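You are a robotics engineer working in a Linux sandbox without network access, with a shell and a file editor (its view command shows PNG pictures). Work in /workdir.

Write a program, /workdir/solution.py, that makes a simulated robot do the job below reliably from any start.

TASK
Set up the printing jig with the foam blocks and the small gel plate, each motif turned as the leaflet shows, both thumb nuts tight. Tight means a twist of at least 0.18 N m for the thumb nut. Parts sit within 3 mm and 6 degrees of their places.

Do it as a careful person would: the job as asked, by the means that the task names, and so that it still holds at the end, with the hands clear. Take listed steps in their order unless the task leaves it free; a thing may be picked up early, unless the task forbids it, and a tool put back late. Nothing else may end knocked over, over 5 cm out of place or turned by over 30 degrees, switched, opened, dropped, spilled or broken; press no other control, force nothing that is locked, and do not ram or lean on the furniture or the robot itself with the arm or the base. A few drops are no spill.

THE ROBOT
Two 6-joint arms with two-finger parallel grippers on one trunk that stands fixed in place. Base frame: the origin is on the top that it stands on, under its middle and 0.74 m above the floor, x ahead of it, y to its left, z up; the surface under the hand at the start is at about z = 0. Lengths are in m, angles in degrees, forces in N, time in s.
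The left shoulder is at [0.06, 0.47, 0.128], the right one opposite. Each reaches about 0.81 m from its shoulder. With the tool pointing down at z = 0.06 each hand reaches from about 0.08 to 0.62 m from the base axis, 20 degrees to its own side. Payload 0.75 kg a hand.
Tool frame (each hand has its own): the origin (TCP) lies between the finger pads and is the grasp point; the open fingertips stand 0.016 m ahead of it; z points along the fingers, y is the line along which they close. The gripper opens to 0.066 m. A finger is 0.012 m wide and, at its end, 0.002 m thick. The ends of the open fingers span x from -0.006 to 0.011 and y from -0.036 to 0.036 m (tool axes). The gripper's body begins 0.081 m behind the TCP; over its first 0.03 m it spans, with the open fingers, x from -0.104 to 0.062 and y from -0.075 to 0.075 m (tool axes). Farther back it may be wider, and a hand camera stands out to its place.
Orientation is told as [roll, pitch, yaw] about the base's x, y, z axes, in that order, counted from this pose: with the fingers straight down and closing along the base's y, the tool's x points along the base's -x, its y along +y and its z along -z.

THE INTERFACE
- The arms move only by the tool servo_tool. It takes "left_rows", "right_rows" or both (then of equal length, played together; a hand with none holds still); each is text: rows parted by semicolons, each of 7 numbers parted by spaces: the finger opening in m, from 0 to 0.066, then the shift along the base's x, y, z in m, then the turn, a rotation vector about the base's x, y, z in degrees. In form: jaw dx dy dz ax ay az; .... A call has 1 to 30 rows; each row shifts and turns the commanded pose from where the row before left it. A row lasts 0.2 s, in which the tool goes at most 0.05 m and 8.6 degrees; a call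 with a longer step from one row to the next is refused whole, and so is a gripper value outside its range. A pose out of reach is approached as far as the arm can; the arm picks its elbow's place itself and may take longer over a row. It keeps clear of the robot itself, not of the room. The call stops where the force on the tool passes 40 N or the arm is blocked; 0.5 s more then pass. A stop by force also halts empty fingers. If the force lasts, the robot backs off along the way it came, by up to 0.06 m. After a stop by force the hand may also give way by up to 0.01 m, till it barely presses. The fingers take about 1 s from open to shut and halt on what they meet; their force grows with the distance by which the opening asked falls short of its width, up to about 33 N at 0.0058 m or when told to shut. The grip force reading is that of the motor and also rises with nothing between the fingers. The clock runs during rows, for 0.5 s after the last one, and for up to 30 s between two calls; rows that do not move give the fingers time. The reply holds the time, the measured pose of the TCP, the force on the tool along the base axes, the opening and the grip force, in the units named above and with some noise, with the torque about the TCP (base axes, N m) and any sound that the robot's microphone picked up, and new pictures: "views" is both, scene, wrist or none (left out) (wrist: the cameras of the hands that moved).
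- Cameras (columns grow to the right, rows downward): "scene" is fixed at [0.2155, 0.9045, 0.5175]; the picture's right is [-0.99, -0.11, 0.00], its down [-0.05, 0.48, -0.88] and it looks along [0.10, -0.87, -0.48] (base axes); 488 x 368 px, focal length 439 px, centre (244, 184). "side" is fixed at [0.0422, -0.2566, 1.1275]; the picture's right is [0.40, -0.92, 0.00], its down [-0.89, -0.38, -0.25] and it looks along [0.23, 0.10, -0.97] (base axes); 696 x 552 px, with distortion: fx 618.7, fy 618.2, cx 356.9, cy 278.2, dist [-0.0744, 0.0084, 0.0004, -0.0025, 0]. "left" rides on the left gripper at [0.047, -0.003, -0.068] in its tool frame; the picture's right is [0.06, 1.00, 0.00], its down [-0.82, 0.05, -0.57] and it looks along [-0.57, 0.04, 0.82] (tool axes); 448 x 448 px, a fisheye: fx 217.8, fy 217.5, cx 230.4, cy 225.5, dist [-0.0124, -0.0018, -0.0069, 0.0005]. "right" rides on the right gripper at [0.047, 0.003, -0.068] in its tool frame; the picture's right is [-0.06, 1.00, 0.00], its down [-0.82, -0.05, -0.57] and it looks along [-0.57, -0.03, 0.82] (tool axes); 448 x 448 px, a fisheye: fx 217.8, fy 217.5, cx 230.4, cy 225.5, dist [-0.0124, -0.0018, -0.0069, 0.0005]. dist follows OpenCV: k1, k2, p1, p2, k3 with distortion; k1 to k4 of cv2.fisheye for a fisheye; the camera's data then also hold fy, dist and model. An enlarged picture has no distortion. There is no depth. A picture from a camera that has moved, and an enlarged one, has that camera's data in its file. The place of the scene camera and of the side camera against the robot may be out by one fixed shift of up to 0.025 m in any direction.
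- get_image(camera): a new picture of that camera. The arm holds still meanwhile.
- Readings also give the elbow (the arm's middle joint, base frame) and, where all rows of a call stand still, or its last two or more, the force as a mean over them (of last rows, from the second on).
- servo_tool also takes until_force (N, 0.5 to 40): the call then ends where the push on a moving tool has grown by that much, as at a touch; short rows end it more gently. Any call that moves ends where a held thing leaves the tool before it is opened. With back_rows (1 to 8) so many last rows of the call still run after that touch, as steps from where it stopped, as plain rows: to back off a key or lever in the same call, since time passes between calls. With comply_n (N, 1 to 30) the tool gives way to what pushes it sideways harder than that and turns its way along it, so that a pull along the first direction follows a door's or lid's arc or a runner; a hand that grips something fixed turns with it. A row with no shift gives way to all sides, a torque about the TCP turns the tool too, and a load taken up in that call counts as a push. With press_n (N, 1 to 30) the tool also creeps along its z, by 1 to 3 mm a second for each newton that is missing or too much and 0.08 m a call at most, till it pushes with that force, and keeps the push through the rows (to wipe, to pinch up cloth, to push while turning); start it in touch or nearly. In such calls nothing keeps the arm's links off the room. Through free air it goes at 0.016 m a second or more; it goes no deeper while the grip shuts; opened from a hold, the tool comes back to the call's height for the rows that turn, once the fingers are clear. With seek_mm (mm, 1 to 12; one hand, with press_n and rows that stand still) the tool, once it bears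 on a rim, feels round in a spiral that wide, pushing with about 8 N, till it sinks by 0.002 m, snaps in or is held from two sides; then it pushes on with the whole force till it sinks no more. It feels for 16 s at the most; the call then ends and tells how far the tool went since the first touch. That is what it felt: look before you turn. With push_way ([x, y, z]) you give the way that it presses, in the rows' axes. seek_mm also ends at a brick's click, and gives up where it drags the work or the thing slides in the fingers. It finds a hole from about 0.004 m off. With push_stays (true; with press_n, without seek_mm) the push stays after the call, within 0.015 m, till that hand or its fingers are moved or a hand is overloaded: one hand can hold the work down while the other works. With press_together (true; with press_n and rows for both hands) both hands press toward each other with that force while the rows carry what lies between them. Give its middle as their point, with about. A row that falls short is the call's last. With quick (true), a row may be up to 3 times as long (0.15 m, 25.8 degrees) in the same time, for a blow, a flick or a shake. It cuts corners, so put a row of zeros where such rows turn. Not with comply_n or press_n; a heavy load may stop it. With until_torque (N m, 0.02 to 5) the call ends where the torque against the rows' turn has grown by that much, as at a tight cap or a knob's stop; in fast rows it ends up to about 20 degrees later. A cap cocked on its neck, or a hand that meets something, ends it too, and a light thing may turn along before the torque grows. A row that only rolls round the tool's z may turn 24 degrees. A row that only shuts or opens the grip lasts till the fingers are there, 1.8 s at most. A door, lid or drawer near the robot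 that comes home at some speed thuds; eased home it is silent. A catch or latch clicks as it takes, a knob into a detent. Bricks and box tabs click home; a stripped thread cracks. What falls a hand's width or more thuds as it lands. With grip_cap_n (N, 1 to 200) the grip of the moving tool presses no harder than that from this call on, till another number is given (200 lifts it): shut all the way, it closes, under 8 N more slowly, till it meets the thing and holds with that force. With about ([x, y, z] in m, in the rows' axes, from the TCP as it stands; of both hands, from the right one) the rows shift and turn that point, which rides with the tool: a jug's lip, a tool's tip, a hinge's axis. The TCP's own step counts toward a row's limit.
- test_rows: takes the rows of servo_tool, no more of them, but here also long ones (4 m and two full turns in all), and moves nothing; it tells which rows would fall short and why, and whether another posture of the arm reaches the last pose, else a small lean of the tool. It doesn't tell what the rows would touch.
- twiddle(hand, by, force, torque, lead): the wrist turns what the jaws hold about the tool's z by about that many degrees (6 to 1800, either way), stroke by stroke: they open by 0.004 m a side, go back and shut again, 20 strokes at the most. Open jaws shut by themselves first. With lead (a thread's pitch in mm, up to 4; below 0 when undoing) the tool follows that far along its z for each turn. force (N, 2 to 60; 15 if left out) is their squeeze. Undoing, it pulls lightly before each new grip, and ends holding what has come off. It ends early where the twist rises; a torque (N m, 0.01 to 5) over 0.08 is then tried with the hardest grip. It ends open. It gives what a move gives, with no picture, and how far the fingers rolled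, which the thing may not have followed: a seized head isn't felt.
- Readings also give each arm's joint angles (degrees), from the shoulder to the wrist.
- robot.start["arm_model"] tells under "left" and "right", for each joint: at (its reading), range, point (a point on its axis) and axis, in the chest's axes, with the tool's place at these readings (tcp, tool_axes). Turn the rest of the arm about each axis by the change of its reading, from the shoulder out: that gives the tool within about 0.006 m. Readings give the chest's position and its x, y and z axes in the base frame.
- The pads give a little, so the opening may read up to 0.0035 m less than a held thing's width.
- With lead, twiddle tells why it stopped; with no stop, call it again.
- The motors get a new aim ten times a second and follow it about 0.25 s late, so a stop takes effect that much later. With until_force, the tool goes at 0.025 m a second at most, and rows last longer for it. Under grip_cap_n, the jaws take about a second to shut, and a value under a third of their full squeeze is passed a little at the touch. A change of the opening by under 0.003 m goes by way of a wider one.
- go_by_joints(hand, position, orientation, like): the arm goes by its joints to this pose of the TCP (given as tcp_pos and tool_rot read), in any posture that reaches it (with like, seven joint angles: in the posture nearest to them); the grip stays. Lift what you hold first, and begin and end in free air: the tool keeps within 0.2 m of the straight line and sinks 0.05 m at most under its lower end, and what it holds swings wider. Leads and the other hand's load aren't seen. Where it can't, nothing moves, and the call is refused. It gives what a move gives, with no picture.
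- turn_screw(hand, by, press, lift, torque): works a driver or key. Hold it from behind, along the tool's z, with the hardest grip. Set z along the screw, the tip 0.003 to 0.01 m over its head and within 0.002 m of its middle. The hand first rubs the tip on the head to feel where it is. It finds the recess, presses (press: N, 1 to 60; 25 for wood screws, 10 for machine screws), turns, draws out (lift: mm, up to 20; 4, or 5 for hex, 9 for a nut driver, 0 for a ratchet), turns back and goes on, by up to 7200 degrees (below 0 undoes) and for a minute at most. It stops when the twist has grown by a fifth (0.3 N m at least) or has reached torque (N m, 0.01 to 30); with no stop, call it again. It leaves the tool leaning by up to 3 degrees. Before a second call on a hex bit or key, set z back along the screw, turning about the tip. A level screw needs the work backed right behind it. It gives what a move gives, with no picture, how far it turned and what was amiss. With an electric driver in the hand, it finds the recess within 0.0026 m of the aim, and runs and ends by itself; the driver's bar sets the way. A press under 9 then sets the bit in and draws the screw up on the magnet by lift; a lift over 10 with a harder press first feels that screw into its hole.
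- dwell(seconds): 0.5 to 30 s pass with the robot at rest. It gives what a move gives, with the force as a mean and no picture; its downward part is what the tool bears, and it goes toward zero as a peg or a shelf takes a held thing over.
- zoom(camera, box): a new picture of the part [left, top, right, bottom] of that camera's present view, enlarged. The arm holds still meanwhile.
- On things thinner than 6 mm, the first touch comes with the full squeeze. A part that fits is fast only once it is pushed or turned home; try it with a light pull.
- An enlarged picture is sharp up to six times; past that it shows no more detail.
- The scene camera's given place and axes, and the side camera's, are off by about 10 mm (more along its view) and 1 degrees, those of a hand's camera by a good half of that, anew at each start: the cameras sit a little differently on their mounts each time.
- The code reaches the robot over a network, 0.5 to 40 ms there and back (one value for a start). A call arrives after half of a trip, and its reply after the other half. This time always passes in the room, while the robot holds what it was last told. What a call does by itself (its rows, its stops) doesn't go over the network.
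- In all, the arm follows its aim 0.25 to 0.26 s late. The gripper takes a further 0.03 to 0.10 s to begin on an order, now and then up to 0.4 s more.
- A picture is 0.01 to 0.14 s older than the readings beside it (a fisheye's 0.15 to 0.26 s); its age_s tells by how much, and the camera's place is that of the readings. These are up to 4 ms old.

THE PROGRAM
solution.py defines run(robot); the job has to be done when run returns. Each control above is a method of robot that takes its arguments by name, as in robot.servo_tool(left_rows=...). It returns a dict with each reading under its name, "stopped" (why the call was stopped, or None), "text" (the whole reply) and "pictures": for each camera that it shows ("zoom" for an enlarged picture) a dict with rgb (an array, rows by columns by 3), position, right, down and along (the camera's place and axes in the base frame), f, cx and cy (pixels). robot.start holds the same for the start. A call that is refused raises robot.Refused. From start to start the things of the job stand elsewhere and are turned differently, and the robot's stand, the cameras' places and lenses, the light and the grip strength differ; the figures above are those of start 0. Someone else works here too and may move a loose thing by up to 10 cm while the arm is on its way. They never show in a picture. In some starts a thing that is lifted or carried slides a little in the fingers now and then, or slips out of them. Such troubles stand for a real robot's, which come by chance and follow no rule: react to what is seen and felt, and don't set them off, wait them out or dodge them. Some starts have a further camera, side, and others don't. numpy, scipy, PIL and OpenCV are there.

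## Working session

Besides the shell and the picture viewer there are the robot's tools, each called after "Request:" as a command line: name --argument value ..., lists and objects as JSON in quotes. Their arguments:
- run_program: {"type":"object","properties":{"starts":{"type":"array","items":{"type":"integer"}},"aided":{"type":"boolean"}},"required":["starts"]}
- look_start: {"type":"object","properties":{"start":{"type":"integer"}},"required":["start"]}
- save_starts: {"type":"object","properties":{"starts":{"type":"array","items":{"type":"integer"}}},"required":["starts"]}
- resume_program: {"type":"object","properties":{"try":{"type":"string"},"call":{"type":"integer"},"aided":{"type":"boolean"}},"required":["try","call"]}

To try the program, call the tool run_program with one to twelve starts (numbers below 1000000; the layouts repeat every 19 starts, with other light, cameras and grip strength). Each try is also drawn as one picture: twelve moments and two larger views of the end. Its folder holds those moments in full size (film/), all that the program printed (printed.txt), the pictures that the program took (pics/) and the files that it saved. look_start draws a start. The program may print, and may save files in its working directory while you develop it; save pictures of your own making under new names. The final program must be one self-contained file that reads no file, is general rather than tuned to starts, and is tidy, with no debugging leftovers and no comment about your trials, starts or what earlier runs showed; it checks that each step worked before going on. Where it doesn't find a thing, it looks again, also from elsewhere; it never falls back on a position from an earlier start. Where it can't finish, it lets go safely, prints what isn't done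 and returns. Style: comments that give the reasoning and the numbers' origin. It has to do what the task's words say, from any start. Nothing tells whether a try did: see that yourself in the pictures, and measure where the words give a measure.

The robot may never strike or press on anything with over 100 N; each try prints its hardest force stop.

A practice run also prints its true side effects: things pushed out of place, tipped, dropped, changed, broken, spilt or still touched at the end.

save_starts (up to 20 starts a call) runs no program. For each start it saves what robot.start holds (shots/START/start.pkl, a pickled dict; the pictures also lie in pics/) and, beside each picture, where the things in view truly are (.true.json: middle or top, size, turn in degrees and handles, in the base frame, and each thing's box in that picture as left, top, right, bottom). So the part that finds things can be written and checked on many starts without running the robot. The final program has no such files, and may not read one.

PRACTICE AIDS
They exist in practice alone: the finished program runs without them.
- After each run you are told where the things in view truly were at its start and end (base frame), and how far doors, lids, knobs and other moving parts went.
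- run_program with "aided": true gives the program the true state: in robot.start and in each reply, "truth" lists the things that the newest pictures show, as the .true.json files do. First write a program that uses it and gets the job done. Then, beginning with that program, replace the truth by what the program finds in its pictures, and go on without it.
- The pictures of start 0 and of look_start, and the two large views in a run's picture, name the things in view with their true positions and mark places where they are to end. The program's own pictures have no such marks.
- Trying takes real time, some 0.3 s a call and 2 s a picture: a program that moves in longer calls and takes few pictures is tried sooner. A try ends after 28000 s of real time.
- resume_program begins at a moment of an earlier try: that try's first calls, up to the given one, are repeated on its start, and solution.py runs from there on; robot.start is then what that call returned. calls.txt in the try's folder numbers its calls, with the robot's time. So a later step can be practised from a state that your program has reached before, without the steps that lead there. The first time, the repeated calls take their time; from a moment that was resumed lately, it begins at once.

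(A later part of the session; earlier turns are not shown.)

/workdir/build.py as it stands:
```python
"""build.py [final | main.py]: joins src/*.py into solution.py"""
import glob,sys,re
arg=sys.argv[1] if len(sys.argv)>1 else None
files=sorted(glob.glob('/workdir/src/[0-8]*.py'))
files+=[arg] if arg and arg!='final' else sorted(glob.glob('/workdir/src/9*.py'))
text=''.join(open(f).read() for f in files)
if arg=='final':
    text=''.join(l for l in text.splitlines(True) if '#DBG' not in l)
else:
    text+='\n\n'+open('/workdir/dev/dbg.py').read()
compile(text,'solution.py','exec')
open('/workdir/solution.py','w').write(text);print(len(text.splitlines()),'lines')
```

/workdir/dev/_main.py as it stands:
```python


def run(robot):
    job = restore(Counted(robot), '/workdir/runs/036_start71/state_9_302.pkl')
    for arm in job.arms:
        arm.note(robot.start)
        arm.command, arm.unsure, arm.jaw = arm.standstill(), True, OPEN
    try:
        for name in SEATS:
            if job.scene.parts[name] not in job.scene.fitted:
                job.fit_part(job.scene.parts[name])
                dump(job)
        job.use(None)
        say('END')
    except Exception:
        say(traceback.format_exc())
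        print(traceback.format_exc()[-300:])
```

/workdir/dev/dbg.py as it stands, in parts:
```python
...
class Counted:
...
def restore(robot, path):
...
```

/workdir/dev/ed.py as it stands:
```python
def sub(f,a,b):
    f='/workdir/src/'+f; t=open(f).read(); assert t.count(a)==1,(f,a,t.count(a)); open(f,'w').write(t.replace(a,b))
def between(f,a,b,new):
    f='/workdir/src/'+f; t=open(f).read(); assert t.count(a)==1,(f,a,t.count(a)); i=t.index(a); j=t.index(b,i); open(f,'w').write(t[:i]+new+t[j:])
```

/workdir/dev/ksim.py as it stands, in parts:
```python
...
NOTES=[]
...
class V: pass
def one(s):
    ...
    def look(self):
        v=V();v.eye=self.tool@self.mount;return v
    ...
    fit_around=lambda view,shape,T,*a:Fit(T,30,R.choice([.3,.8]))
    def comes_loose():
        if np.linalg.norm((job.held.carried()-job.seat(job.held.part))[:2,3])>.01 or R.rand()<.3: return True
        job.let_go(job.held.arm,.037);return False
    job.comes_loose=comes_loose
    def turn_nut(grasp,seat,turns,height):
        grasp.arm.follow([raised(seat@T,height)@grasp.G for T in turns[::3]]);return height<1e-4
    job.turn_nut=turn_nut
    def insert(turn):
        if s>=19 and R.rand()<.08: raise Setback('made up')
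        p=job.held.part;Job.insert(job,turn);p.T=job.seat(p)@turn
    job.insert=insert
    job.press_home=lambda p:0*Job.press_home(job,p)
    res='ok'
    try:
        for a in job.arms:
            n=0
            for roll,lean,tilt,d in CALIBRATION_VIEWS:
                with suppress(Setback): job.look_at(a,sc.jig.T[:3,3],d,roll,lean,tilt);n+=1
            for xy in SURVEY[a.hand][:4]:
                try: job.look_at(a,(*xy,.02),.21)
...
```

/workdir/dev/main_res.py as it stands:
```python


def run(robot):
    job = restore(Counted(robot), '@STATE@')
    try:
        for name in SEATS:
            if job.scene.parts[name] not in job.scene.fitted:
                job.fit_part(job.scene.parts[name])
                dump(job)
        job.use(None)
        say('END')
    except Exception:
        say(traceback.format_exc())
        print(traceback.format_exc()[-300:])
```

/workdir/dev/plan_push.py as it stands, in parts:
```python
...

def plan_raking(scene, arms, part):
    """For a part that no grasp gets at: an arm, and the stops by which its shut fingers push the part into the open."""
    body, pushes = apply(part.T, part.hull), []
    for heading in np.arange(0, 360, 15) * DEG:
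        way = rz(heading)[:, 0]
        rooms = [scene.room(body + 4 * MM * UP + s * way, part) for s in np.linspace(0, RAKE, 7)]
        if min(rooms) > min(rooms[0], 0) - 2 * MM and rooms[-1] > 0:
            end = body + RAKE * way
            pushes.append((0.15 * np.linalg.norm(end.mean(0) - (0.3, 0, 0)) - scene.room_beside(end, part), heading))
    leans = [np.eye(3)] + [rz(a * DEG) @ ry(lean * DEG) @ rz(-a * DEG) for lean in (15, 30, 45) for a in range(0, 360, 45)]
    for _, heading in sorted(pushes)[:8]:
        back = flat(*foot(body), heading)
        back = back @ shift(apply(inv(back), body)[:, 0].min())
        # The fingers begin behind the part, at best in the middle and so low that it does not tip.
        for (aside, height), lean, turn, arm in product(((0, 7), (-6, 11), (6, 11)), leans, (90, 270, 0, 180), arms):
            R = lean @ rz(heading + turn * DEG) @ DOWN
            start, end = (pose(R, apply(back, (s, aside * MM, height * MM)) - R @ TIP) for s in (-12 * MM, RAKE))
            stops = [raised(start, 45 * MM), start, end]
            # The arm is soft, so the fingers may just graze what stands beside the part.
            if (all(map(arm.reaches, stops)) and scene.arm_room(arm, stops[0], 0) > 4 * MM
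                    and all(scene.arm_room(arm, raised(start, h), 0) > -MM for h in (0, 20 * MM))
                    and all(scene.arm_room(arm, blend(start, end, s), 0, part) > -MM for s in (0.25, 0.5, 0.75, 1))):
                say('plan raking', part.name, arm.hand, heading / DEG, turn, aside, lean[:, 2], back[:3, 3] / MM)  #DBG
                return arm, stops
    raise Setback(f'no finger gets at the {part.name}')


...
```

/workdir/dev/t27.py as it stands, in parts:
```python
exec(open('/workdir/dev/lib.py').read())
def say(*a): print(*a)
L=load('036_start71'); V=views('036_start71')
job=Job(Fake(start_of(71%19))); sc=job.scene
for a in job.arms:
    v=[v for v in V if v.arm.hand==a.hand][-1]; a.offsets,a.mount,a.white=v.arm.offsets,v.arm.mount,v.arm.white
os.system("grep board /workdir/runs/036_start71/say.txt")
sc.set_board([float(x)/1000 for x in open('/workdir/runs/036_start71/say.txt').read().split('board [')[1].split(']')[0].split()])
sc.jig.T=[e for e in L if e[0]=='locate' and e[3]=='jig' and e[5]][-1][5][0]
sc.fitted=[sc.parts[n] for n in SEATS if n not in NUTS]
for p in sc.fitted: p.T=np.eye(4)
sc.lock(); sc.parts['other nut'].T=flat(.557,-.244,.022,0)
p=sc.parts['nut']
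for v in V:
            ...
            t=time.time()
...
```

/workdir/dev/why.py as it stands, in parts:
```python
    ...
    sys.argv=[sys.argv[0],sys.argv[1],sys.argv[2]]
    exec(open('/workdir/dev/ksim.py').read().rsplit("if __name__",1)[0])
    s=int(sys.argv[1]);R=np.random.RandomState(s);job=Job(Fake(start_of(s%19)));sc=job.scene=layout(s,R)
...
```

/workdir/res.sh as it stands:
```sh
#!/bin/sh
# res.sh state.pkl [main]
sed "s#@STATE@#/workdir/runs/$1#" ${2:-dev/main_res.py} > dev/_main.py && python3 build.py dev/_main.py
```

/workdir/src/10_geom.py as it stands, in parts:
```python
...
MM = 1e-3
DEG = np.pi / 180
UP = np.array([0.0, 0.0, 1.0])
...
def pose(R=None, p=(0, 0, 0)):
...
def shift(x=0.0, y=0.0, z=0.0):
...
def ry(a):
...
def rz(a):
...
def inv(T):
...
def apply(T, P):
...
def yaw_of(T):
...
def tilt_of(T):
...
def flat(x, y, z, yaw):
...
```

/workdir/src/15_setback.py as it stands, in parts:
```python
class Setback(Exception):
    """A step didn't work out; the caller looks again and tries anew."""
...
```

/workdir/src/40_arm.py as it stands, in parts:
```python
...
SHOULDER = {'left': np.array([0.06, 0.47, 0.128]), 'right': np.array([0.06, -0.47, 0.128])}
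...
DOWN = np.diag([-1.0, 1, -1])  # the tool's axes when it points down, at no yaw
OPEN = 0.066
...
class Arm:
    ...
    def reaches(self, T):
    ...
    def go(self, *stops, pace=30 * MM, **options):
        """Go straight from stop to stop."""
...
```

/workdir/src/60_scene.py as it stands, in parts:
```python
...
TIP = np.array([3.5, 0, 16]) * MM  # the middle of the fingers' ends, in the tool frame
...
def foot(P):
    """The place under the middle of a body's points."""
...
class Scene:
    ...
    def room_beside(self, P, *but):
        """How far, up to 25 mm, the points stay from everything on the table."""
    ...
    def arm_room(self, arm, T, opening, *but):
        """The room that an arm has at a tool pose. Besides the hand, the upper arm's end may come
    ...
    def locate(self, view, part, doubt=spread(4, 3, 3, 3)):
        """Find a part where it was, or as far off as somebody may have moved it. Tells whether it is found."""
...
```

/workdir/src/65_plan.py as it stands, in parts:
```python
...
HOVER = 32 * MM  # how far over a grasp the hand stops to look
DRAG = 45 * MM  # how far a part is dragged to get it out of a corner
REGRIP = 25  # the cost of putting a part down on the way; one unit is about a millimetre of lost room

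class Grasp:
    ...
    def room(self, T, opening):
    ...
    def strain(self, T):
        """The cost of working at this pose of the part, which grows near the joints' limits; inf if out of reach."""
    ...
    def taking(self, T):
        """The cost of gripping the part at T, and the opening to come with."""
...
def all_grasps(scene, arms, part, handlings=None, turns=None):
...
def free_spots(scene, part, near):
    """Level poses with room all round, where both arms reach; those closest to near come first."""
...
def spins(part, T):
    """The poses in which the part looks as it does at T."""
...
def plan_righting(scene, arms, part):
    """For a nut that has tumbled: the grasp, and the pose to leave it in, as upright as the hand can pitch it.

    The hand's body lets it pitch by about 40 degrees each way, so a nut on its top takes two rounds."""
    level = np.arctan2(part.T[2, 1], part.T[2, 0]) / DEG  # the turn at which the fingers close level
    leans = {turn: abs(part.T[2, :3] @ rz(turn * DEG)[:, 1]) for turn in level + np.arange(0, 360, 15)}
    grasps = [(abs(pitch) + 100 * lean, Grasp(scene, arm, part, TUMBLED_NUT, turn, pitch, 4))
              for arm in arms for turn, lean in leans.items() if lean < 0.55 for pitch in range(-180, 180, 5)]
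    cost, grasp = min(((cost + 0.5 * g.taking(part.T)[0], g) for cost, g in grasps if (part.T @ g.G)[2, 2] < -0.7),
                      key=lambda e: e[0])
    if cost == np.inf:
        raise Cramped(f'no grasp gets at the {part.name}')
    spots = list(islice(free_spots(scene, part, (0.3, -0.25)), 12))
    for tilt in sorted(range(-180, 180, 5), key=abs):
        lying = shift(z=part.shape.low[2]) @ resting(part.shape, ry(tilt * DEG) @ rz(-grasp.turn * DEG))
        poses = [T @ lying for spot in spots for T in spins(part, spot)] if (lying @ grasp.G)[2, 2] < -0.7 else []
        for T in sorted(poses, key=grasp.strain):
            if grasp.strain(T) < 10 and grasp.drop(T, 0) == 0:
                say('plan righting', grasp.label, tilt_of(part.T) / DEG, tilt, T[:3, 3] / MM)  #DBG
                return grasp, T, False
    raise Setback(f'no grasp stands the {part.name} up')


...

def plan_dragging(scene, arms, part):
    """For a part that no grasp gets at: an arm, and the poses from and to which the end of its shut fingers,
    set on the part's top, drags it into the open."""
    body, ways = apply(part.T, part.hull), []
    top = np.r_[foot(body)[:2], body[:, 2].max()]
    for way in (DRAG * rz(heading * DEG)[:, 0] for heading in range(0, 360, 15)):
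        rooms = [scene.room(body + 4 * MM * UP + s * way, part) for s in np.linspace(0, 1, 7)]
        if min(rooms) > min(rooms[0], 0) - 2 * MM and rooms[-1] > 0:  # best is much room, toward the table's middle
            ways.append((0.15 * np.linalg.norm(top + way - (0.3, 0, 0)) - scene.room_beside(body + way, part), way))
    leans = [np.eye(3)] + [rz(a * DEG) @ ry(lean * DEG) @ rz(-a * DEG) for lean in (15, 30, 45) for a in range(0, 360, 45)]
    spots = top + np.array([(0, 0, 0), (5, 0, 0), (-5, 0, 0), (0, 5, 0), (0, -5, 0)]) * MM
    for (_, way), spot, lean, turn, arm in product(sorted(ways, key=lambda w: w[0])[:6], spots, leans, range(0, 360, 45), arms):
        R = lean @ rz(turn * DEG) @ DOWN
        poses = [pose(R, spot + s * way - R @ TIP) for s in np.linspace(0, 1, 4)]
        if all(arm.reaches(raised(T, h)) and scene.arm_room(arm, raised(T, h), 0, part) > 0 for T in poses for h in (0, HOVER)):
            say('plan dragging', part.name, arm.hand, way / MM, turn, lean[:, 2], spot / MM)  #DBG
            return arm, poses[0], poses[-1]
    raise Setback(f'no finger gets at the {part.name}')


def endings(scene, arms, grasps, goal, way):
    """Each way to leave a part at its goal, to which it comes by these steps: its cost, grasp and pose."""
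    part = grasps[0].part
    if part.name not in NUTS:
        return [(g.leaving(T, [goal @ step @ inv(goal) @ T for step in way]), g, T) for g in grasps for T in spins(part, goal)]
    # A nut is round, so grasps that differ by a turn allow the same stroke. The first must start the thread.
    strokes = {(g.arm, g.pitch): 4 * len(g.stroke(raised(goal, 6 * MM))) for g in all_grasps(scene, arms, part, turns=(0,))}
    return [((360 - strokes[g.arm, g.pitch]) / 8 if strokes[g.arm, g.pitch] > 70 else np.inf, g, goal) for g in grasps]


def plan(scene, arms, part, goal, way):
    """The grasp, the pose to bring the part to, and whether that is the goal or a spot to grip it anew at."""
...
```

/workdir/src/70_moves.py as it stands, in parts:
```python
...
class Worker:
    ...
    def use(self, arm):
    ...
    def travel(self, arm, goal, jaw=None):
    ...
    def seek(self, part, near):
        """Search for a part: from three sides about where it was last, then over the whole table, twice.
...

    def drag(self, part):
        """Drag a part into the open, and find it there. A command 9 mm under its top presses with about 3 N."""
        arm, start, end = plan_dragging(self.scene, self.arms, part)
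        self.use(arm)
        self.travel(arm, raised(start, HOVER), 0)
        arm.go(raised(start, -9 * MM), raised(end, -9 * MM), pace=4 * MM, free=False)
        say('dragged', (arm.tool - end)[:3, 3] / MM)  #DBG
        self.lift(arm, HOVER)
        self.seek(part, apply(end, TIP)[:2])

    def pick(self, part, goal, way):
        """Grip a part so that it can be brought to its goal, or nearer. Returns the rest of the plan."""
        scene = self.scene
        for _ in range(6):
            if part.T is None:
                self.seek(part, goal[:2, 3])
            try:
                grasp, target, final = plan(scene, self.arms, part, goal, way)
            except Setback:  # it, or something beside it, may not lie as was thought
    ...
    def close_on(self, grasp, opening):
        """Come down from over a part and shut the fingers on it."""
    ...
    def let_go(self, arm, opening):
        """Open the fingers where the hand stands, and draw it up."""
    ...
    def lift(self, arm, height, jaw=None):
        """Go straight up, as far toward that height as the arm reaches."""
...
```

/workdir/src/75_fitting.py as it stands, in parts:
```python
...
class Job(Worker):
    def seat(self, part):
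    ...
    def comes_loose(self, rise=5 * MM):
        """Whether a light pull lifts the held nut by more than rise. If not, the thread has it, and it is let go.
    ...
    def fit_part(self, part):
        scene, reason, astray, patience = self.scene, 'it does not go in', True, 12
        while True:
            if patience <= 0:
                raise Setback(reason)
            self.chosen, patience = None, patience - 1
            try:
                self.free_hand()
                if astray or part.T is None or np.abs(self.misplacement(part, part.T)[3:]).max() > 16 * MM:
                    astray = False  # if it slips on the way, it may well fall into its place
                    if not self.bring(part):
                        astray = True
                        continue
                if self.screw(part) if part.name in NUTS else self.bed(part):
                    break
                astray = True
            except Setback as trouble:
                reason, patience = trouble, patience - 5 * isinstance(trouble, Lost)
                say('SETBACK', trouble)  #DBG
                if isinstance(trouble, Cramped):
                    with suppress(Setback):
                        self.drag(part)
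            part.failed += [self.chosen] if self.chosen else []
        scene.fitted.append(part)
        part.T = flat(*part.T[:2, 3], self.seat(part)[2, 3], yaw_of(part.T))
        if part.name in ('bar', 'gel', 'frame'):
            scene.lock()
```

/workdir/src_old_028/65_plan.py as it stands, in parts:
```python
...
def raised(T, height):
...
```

View /workdir/runs/037_start71/film.png

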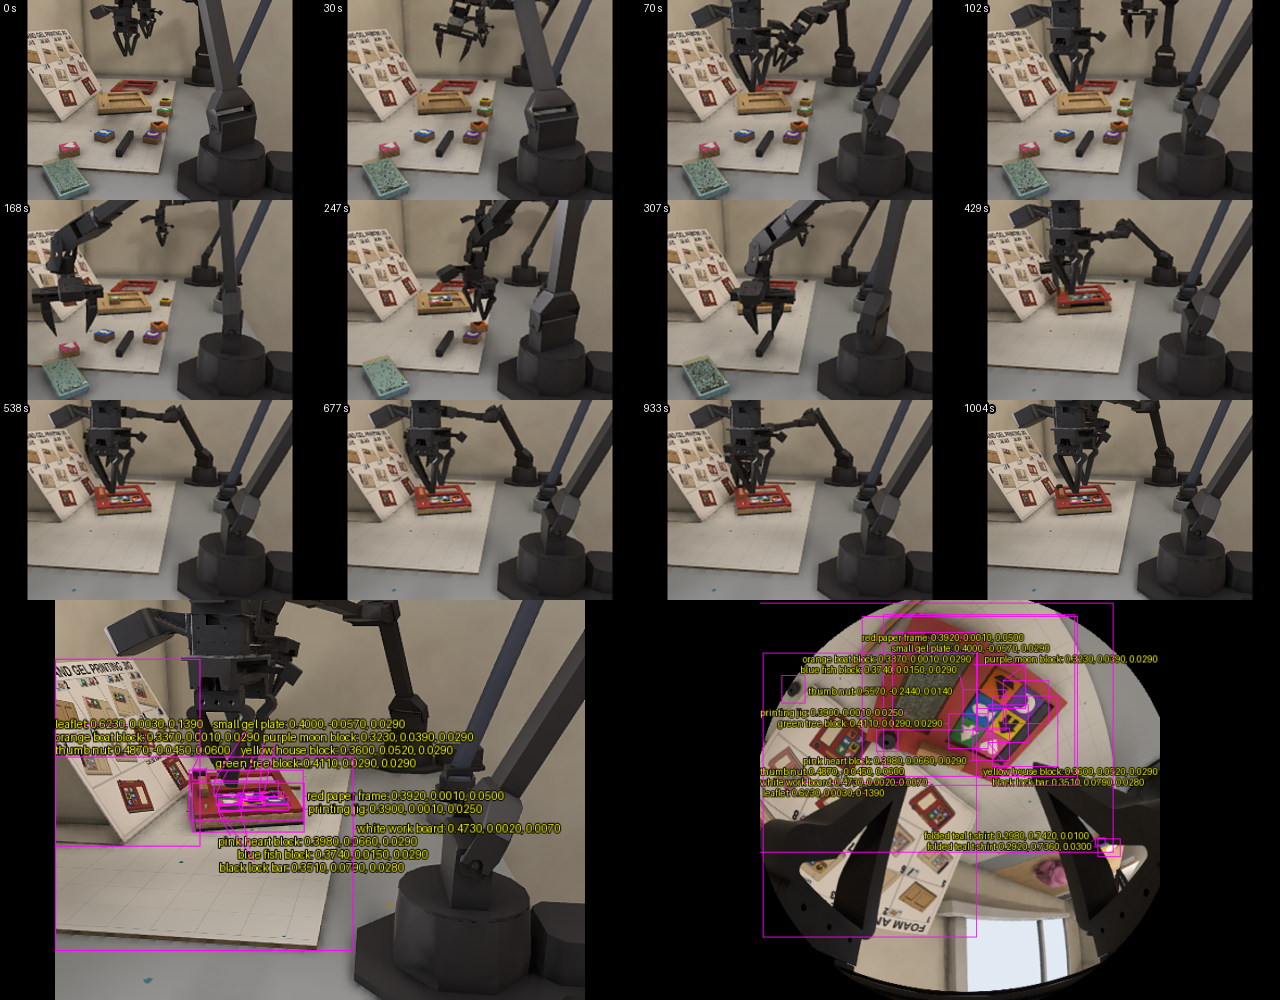

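```bash
cd /workdir && python3 - <<'E'
exec(open('/workdir/dev/ed.py').read())
between('65_plan.py','def plan_dragging(','def endings(','''def plan_raking(scene, arms, part):
    """For a part that no grasp gets at: an arm, and the poses from and to which its shut fingers rake it into the open.

    Where there is room they go down behind it and push; else they press on its top and drag it."""
    body, costs = apply(part.T, part.hull), {}
    top = np.r_[foot(body)[:2], body[:, 2].max()]
    for heading in np.arange(0, 360, 15) * DEG:
        path = [body + s * rz(heading)[:, 0] for s in np.linspace(0, RAKE_LENGTH, 7)]
        rooms = [scene.room(P + 4 * MM * UP, part) for P in path]
        if min(rooms) > min(rooms[0], 0) - 2 * MM and rooms[-1] > 0:  # best is much room, toward the table's middle
            costs[heading] = 0.15 * np.linalg.norm(foot(path[-1]) - (0.3, 0, 0)) - scene.room_beside(path[-1], part)
    ways = [rz(heading)[:, 0] for heading in sorted(costs, key=costs.get)[:6]]
    starts = [(top - way * (((top - body) @ way).max() + 11 * MM), way, RAKE_DEPTH) for way in ways]
    starts += [(top + (x * MM, y * MM, 0), way, 0) for way in ways for x, y in ((0, 0), (5, 0), (-5, 0), (0, 5), (0, -5))]
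    leans = [np.eye(3)] + [rz(a * DEG) @ ry(lean * DEG) @ rz(-a * DEG) for lean in (15, 30, 45) for a in range(0, 360, 45)]
    for (start, way, depth), lean, turn, arm in product(starts, leans, (90, 270, 0, 180), arms):
        R = lean @ rz(np.arctan2(way[1], way[0]) + turn * DEG) @ DOWN
        poses = [pose(R, start + s * way - R @ TIP) for s in np.linspace(0, RAKE_LENGTH, 4)]
        if all(arm.reaches(T) and scene.arm_room(arm, T, 0, part) > 0 for P in poses for T in (raised(P, -depth), raised(P, HOVER))):
            say('plan raking', part.name, arm.hand, way, turn, lean[:, 2], start / MM, depth)  #DBG
            return arm, poses[0], poses[-1]
    raise Setback(f'no finger gets at the {part.name}')


''')
sub('65_plan.py','''DRAG = 45 * MM  # how far a part is dragged to get it out of a corner
''','''# How far a part is raked out of a corner, and how far under its top the fingers aim; on it, that presses with 3 N.
RAKE_LENGTH, RAKE_DEPTH = 50 * MM, 9 * MM
''')
between('70_moves.py','    def drag(self, part):','    def pick(','''    def rake(self, part):
        """Rake a part into the open, and find it there."""
        arm, start, end = plan_raking(self.scene, self.arms, part)
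        self.use(arm)
        self.travel(arm, raised(start, HOVER), 0)
        arm.go(raised(start, -RAKE_DEPTH), raised(end, -RAKE_DEPTH), pace=4 * MM, free=False)
        say('raked', (arm.tool - end)[:3, 3] / MM)  #DBG
        self.lift(arm, HOVER)
        self.seek(part, apply(end, TIP)[:2])

''')
sub('75_fitting.py','self.drag(part)','self.rake(part)')
E
sed -i 's/plan_dragging/plan_raking/' dev/t27.py; python3 dev/t27.py | grep -v spot; cat > dev/main_rake.py <<'E'


def run(robot):
    job = restore(Counted(robot), '@STATE@')
    sc = job.scene
    try:
        # a nut is laid upside down... first: plain rakes of each kind of part
        for name in ('nut', 'bar', 'heart', 'gel'):
            p = sc.parts[name]
            job.seek(p, p.T[:2, 3])
            before = p.T
            job.rake(p)
            say('MOVED', name, (p.T - before)[:3, 3] / MM, 'tilt', tilt_of(p.T) / DEG)
        # the nut goes into the gap between the jig and the leaflet
        p = sc.parts['nut']
        job.pick(p, job.seat(p), [])
        g = job.held
        spot = sc.jig.T @ shift(0.075, 0.105, 0.02)
        T = min(spins(p, spot), key=g.strain)
        job.travel(g.arm, T @ g.G)
        job.let_go(g.arm, 0.04)
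        job.seek(p, T[:2, 3])
        for k in range(4):
            try:
                plan(sc, job.arms, p, job.seat(p), [])
                say('graspable')
                break
            except Cramped as e:
                before = p.T
                job.rake(p)
                say('MOVED', e, (p.T - before)[:3, 3] / MM, 'tilt', tilt_of(p.T) / DEG)
        job.use(None)
        say('END')
    except Exception:
        say(traceback.format_exc())
        print(traceback.format_exc()[-300:])
E
ls runs/034_start71 | grep state_0; ./res.sh 034_start71/$(ls runs/034_start71 | grep state_0) dev/main_rake.py
```

```text
[47 103s p22] board [468.   2.]
260 right
    Cramped('no grasp gets at the nut')
plan raking nut right [0. 1. 0.] 90 [-0.5   0.    0.87] [508.69 -53.01  34.93] 0
   1.2s
262 right
    Cramped('no grasp gets at the nut')
plan raking nut left [0. 1. 0.] 270 [-0.35  0.35  0.87] [511.3  -43.24  22.14] 0
   0.6s
266 right
    Cramped('no grasp gets at the nut')
plan raking nut right [-0.26  0.97  0.  ] 270 [-0.35 -0.35  0.87] [514.33 -42.15  25.84] 0
   0.8s
270 right
    Cramped('no grasp gets at the nut')
plan raking nut left [0. 1. 0.] 270 [-0.35  0.35  0.87] [512.71 -41.34  24.46] 0
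   1.5s
274 right
    Cramped('no grasp gets at the nut')
plan raking nut left [0. 1. 0.] 270 [-0.35  0.35  0.87] [512.71 -41.37  24.2 ] 0
   1.4s
278 right
    Cramped('no grasp gets at the nut')
plan raking nut left [0. 1. 0.] 270 [-0.35  0.35  0.87] [512.7  -41.54  24.34] 0
   1.3s
282 right
    Cramped('no grasp gets at the nut')
plan raking nut left [0. 1. 0.] 90 [-0.35  0.35  0.87] [502.34 -42.36  39.04] 0
   1.4s
302 right
    Setback('no grasp stands the nut up')
plan raking nut right [-0.5  -0.87  0.  ] 90 [-0.5   0.    0.87] [548.62 -43.32  66.39] 0.009000000000000001
   0.6s
state_0_47.pkl
2051 lines
```

Request:
resume_program --try "034_start71" --call 47 --aided false

```text
start 71: the program ran to its end; ended at 186 s after 36 calls; force stops 0; side effects: pj nut1 is still touched; picture: runs/038_start71/film.png
truly, at the start (base frame, m): printing jig middle [0.388, -0.001, 0.025], turned -71.0 degrees; pink heart block middle [0.42, 0.404, 0.017], turned 125.0 degrees; green tree block middle [0.219, 0.095, 0.017], turned 56.0 degrees; yellow house block middle [0.226, -0.023, 0.017], turned 85.0 degrees; blue fish block middle [0.362, 0.314, 0.017], turned -24.0 degrees; purple moon block middle [0.235, 0.308, 0.017], turned -103.0 degrees; orange boat block middle [0.225, 0.23, 0.017], turned 119.0 degrees; black lock bar middle [0.298, 0.349, 0.016], turned 177.0 degrees; small gel plate middle [0.385, 0.509, 0.014], turned 41.0 degrees; red paper frame middle [0.384, -0.26, 0.027], turned -90.0 degrees; thumb nut middle [0.557, -0.244, 0.014], turned 60.0 degrees; thumb nut middle [0.255, -0.41, 0.014], turned 11.0 degrees; white work board middle [0.473, 0.002, 0.007], turned -90.0 degrees; leaflet middle [0.622, 0.002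, 0.139], turned -90.0 degrees
truly, at the end (base frame, m): printing jig middle [0.388, -0.001, 0.025], turned -71.0 degrees; pink heart block middle [0.43, 0.367, 0.017], turned 113.0 degrees; green tree block middle [0.219, 0.095, 0.017], turned 56.0 degrees; yellow house block middle [0.226, -0.023, 0.017], turned 85.0 degrees; blue fish block middle [0.362, 0.314, 0.017], turned -24.0 degrees; purple moon block middle [0.235, 0.308, 0.017], turned -103.0 degrees; orange boat block middle [0.225, 0.23, 0.017], turned 119.0 degrees; black lock bar middle [0.291, 0.297, 0.016], turned 178.0 degrees; small gel plate middle [0.371, 0.49, 0.015], turned 42.0 degrees; red paper frame middle [0.384, -0.26, 0.027], turned -90.0 degrees; thumb nut middle [0.557, -0.244, 0.014], turned 60.0 degrees; thumb nut middle [0.258, -0.367, 0.014], turned 11.0 degrees; folded teal t-shirt middle [0.292, 0.736, 0.03], turned -89.0 degrees; folded teal t-shirt middle [0.298, 0.742, 0.01], turned -91.0 degrees; pink t-shirt middle [0.509, 0.752, 0.033]; white work board middle [0.473, 0.002, 0.007], turned -90.0 degrees
lution.py", line 1964, in run
    job.travel(g.arm, T @ g.G)
    ~~~~~~~~~~^^^^^^^^^^^^^^^^
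  File "solution.py", line 1336, in travel
    raise Setback(f'the {arm.hand} arm has no clear way to {np.round(goal[:3, 3], 3)}')
<run_path>.Setback: the right arm has no clear way to [ 0.506 -0.036  0.058]
```

```bash
cd /workdir && python3 - <<'E'
s=open('dev/main_rake.py').read()
s=s.replace("for name in ('nut', 'bar', 'heart', 'gel'):","for name in ():")
s=s.replace("shift(0.075, 0.105, 0.02)","shift(0.06, 0.097, 0.035)")
s=s.replace("T = min(spins(p, spot), key=g.strain)","T = min(spins(p, spot), key=lambda T: g.strain(T) - g.room(T, 0.03) / MM)")
open('dev/main_rake.py','w').write(s)
E
./res.sh 034_start71/state_0_47.pkl dev/main_rake.py
```

```text
2051 lines
```

Request:
resume_program --try "034_start71" --call 47 --aided false

```text
start 71: the program ran to its end; ended at 115 s after 5 calls; force stops 0; side effects: pj nut1 is still touched; picture: runs/039_start71/film.png
truly, at the start (base frame, m): printing jig middle [0.388, -0.001, 0.025], turned -71.0 degrees; pink heart block middle [0.42, 0.404, 0.017], turned 125.0 degrees; green tree block middle [0.219, 0.095, 0.017], turned 56.0 degrees; yellow house block middle [0.226, -0.023, 0.017], turned 85.0 degrees; blue fish block middle [0.362, 0.314, 0.017], turned -24.0 degrees; purple moon block middle [0.235, 0.308, 0.017], turned -103.0 degrees; orange boat block middle [0.225, 0.23, 0.017], turned 119.0 degrees; black lock bar middle [0.298, 0.349, 0.016], turned 177.0 degrees; small gel plate middle [0.385, 0.509, 0.014], turned 41.0 degrees; red paper frame middle [0.384, -0.26, 0.027], turned -90.0 degrees; thumb nut middle [0.557, -0.244, 0.014], turned 60.0 degrees; thumb nut middle [0.255, -0.41, 0.014], turned 11.0 degrees; white work board middle [0.473, 0.002, 0.007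], turned -90.0 degrees; leaflet middle [0.622, 0.002, 0.139], turned -90.0 degrees
truly, at the end (base frame, m): printing jig middle [0.388, -0.001, 0.025], turned -71.0 degrees; pink heart block middle [0.42, 0.404, 0.017], turned 125.0 degrees; green tree block middle [0.219, 0.095, 0.017], turned 56.0 degrees; yellow house block middle [0.226, -0.023, 0.017], turned 85.0 degrees; blue fish block middle [0.362, 0.314, 0.017], turned -24.0 degrees; purple moon block middle [0.235, 0.308, 0.017], turned -103.0 degrees; orange boat block middle [0.225, 0.23, 0.017], turned 119.0 degrees; black lock bar middle [0.298, 0.349, 0.016], turned 177.0 degrees; small gel plate middle [0.385, 0.509, 0.014], turned 41.0 degrees; red paper frame middle [0.384, -0.26, 0.027], turned -90.0 degrees; thumb nut middle [0.557, -0.244, 0.014], turned 60.0 degrees; thumb nut middle [0.255, -0.41, 0.014], turned 11.0 degrees; folded teal t-shirt middle [0.292, 0.736, 0.03], turned -89.0 degrees; folded teal t-shirt middle [0.298, 0.742, 0.01], turned -91.0 degrees; pink t-shirt middle [0.509, 0.752, 0.033]
lution.py", line 1964, in run
    job.travel(g.arm, T @ g.G)
    ~~~~~~~~~~^^^^^^^^^^^^^^^^
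  File "solution.py", line 1336, in travel
    raise Setback(f'the {arm.hand} arm has no clear way to {np.round(goal[:3, 3], 3)}')
<run_path>.Setback: the right arm has no clear way to [ 0.493 -0.025  0.071]
```

```bash
cd /workdir && python3 - <<'E'
s=open('dev/main_rake.py').read()
a=s.index("        job.pick(p, job.seat(p), [])"); b=s.index("        job.travel(g.arm, T @ g.G)")
s=s[:a]+"""        spot = sc.jig.T @ shift(0.075, 0.099, 0.03)
        job.seek(p, p.T[:2, 3])
        _, g, T = min(((g.strain(T) - g.room(T, 0.03) / MM + g.taking(p.T)[0] / 10, g, T) for g in all_grasps(sc, job.arms[1:], p, turns=(0, 90, 180, 270)) if abs(g.pitch) in (20, 30) for T in spins(p, spot)), key=lambda e: e[0])
        say(g.label, g.room(T, 0.03), g.strain(T))
        job.travel(g.arm, raised(p.T @ g.G, HOVER), OPEN)
        sc.locate(g.arm.look(), p)
        p.T = flat(*p.T[:3, 3], yaw_of(g.arm.tool @ inv(g.G)))
        job.close_on(g, 0.04)
        job.held = g
"""+s[b:]
open('dev/main_rake.py','w').write(s)
E
./res.sh 034_start71/state_0_47.pkl dev/main_rake.py
```

```text
2056 lines
```

Request:
resume_program --try "034_start71" --call 47 --aided false

```text
start 71: the program ran to its end; ended at 223 s after 33 calls; force stops 0; side effects: none; picture: runs/040_start71/film.png
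truly, at the start (base frame, m): printing jig middle [0.388, -0.001, 0.025], turned -71.0 degrees; pink heart block middle [0.42, 0.404, 0.017], turned 125.0 degrees; green tree block middle [0.219, 0.095, 0.017], turned 56.0 degrees; yellow house block middle [0.226, -0.023, 0.017], turned 85.0 degrees; blue fish block middle [0.362, 0.314, 0.017], turned -24.0 degrees; purple moon block middle [0.235, 0.308, 0.017], turned -103.0 degrees; orange boat block middle [0.225, 0.23, 0.017], turned 119.0 degrees; black lock bar middle [0.298, 0.349, 0.016], turned 177.0 degrees; small gel plate middle [0.385, 0.509, 0.014], turned 41.0 degrees; red paper frame middle [0.384, -0.26, 0.027], turned -90.0 degrees; thumb nut middle [0.557, -0.244, 0.014], turned 60.0 degrees; thumb nut middle [0.255, -0.41, 0.014], turned 11.0 degrees; white work board middle [0.473, 0.002, 0.007], turned -90.0 degrees; leaflet middle [0.622, 0.002, 0.139], turned -90.0 degrees
truly, at the end (base frame, m): printing jig middle [0.388, -0.001, 0.025], turned -71.0 degrees; pink heart block middle [0.42, 0.404, 0.017], turned 125.0 degrees; green tree block middle [0.219, 0.095, 0.017], turned 56.0 degrees; yellow house block middle [0.226, -0.023, 0.017], turned 85.0 degrees; blue fish block middle [0.362, 0.314, 0.017], turned -24.0 degrees; purple moon block middle [0.235, 0.308, 0.017], turned -103.0 degrees; orange boat block middle [0.225, 0.23, 0.017], turned 119.0 degrees; black lock bar middle [0.298, 0.349, 0.016], turned 177.0 degrees; small gel plate middle [0.385, 0.509, 0.014], turned 41.0 degrees; red paper frame middle [0.384, -0.26, 0.027], turned -90.0 degrees; thumb nut middle [0.557, -0.244, 0.014], turned 60.0 degrees; thumb nut middle [0.488, 0.042, 0.018], turned 111.0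 degrees; folded teal t-shirt middle [0.292, 0.736, 0.03], turned -89.0 degrees; folded teal t-shirt middle [0.298, 0.742, 0.01], turned -91.0 degrees; pink t-shirt middle [0.509, 0.752, 0.033]
```

```bash
cd /workdir && cut -c1-200 runs/040_start71/say.txt | head -70
```

```text
[49 108s p23] spot nut 2 (array([ 250.79, -412.94,   21.66]), 0, 1, np.float64(0.81))
[49 108s p23] ('right', 0, 20, 8) 0.02 0.65
[51 112s p24]   doubt nut 44 0.83
[54 118s p24] grip [-0.5   0.76  1.04] width 24.20
[61 138s p25] spot nut 1 (array([506.01, -33.  ,  21.37]), 123, 46, np.float64(0.79))
[61 138s p25] plan raking nut left [-0.26  0.97  0.  ] 0 [-0.35  0.35  0.87] [508.76 -59.4   30.27] 0.01
[64 158s p25] raked [-2.38 -7.94  0.72]
[68 168s p26] spot nut 1 (array([500.73, -13.2 ,  18.58]), 126, 89, np.float64(0.8))
[68 168s p26] MOVED no grasp gets at the nut [-5.29 19.8  -2.79] tilt 89.32
[68 168s p26] plan raking nut left [-0.26  0.97  0.  ] 270 [-0.35  0.35  0.87] [501.75 -39.69  30.62] 0.01
[70 184s p26] raked [ 0.59 -0.56 -4.97]
[73 189s p27] spot nut 1 (array([491.13,  24.12,  19.3 ]), 132, 90, np.float64(0.7))
[73 189s p27] MOVED no grasp gets at the nut [-9.59 37.33  0.72] tilt 90.43
[73 189s p27] plan raking nut left [0. 1. 0.] 0 [-0.18  0.18  0.97] [486.5   -2.51  31.38] 0.01
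[76 207s p27] raked [-3.52 -6.26 -0.59]
[79 214s p28] spot nut 1 (array([489.4 ,  43.43,  18.01]), 114, 85, np.float64(0.79))
[79 214s p28] MOVED no grasp gets at the nut [-1.74 19.31 -1.3 ] tilt 85.05
[79 214s p28] plan righting ('left', np.float64(434.7337406973318), 75, 4) 85.05 -120 [ 337.45 -195.58   17.62]
[79 214s p28] graspable
[80 223s p28] END
```

```bash
cd /workdir && python3 - <<'E'
exec(open('/workdir/dev/ed.py').read())
sub('65_plan.py',"free_spots(scene, part, (0.3, -0.25)), 12))","free_spots(scene, part, SHOULDER[grasp.arm.hand][:2] / 2 + (0.27, 0)), 12))")
sub('75_fitting.py',"'it does not go in', True, 12","'it does not go in', True, 16")
s=open('/workdir/dev/ksim.py').read()
s=s.replace("def comes_loose():","def comes_loose(rise=0):")
s=s.replace("    job.press_home=lambda","""    def rake(p):
        a,st,en=plan_raking(sc,job.arms,p);Job.rake(job,p);d=(en-st)[:2,3]*.75;p.T=shift(*d)@p.T;NOTES.append(('SETBACK','raked',p.name))
    job.rake=rake
    job.press_home=lambda""")
open('/workdir/dev/ksim.py','w').write(s)
E
python3 build.py; OMP_NUM_THREADS=1 timeout 560 python3 dev/ksim.py list 126 3 14 19 20 21 28 35 42 49 56 63 2>&1 | cut -c1-330
```

```text
2033 lines
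126 ok ['r0:332', 'l0:332'] room 5 elbow 30 relays 2 47s 2 ['no grasp rolls the bar upright', 'raked bar']
3 ok ['r-25:112', 'r0:332'] room 6 elbow 28 relays 1 23s 0 []
14 ok ['r-20:148', 'l0:332'] room 5 elbow 28 relays 2 31s 0 []
19 ok ['l0:332', 'l0:332'] room 4 elbow 26 relays 2 38s 0 []
20 ok ['r0:332', 'l0:332'] room 7 elbow 32 relays 1 27s 0 []
21 ok ['r0:332', 'l0:224'] room 5 elbow 34 relays 3 36s 0 []
28 ok ['r0:332', 'l0:332'] room 11 elbow 28 relays 3 32s 0 []
35 ok ['r0:332', 'r0:332'] room 9 elbow 30 relays 3 30s 1 ['the right arm has no clear way to [ 0.28 -0.06  0.1 ]']
42 ok ['r0:332', 'r0:332'] room 4 elbow 28 relays 1 22s 0 []
49 ok ['r0:332', 'l0:332'] room 5 elbow 40 relays 4 45s 0 []
56 ok ['r0:332', 'l-5:188'] room 5 elbow 29 relays 2 28s 0 []
63 ok ['r0:332', 'l0:332'] room 11 elbow 28 relays 2 33s 0 []
bad 0
```

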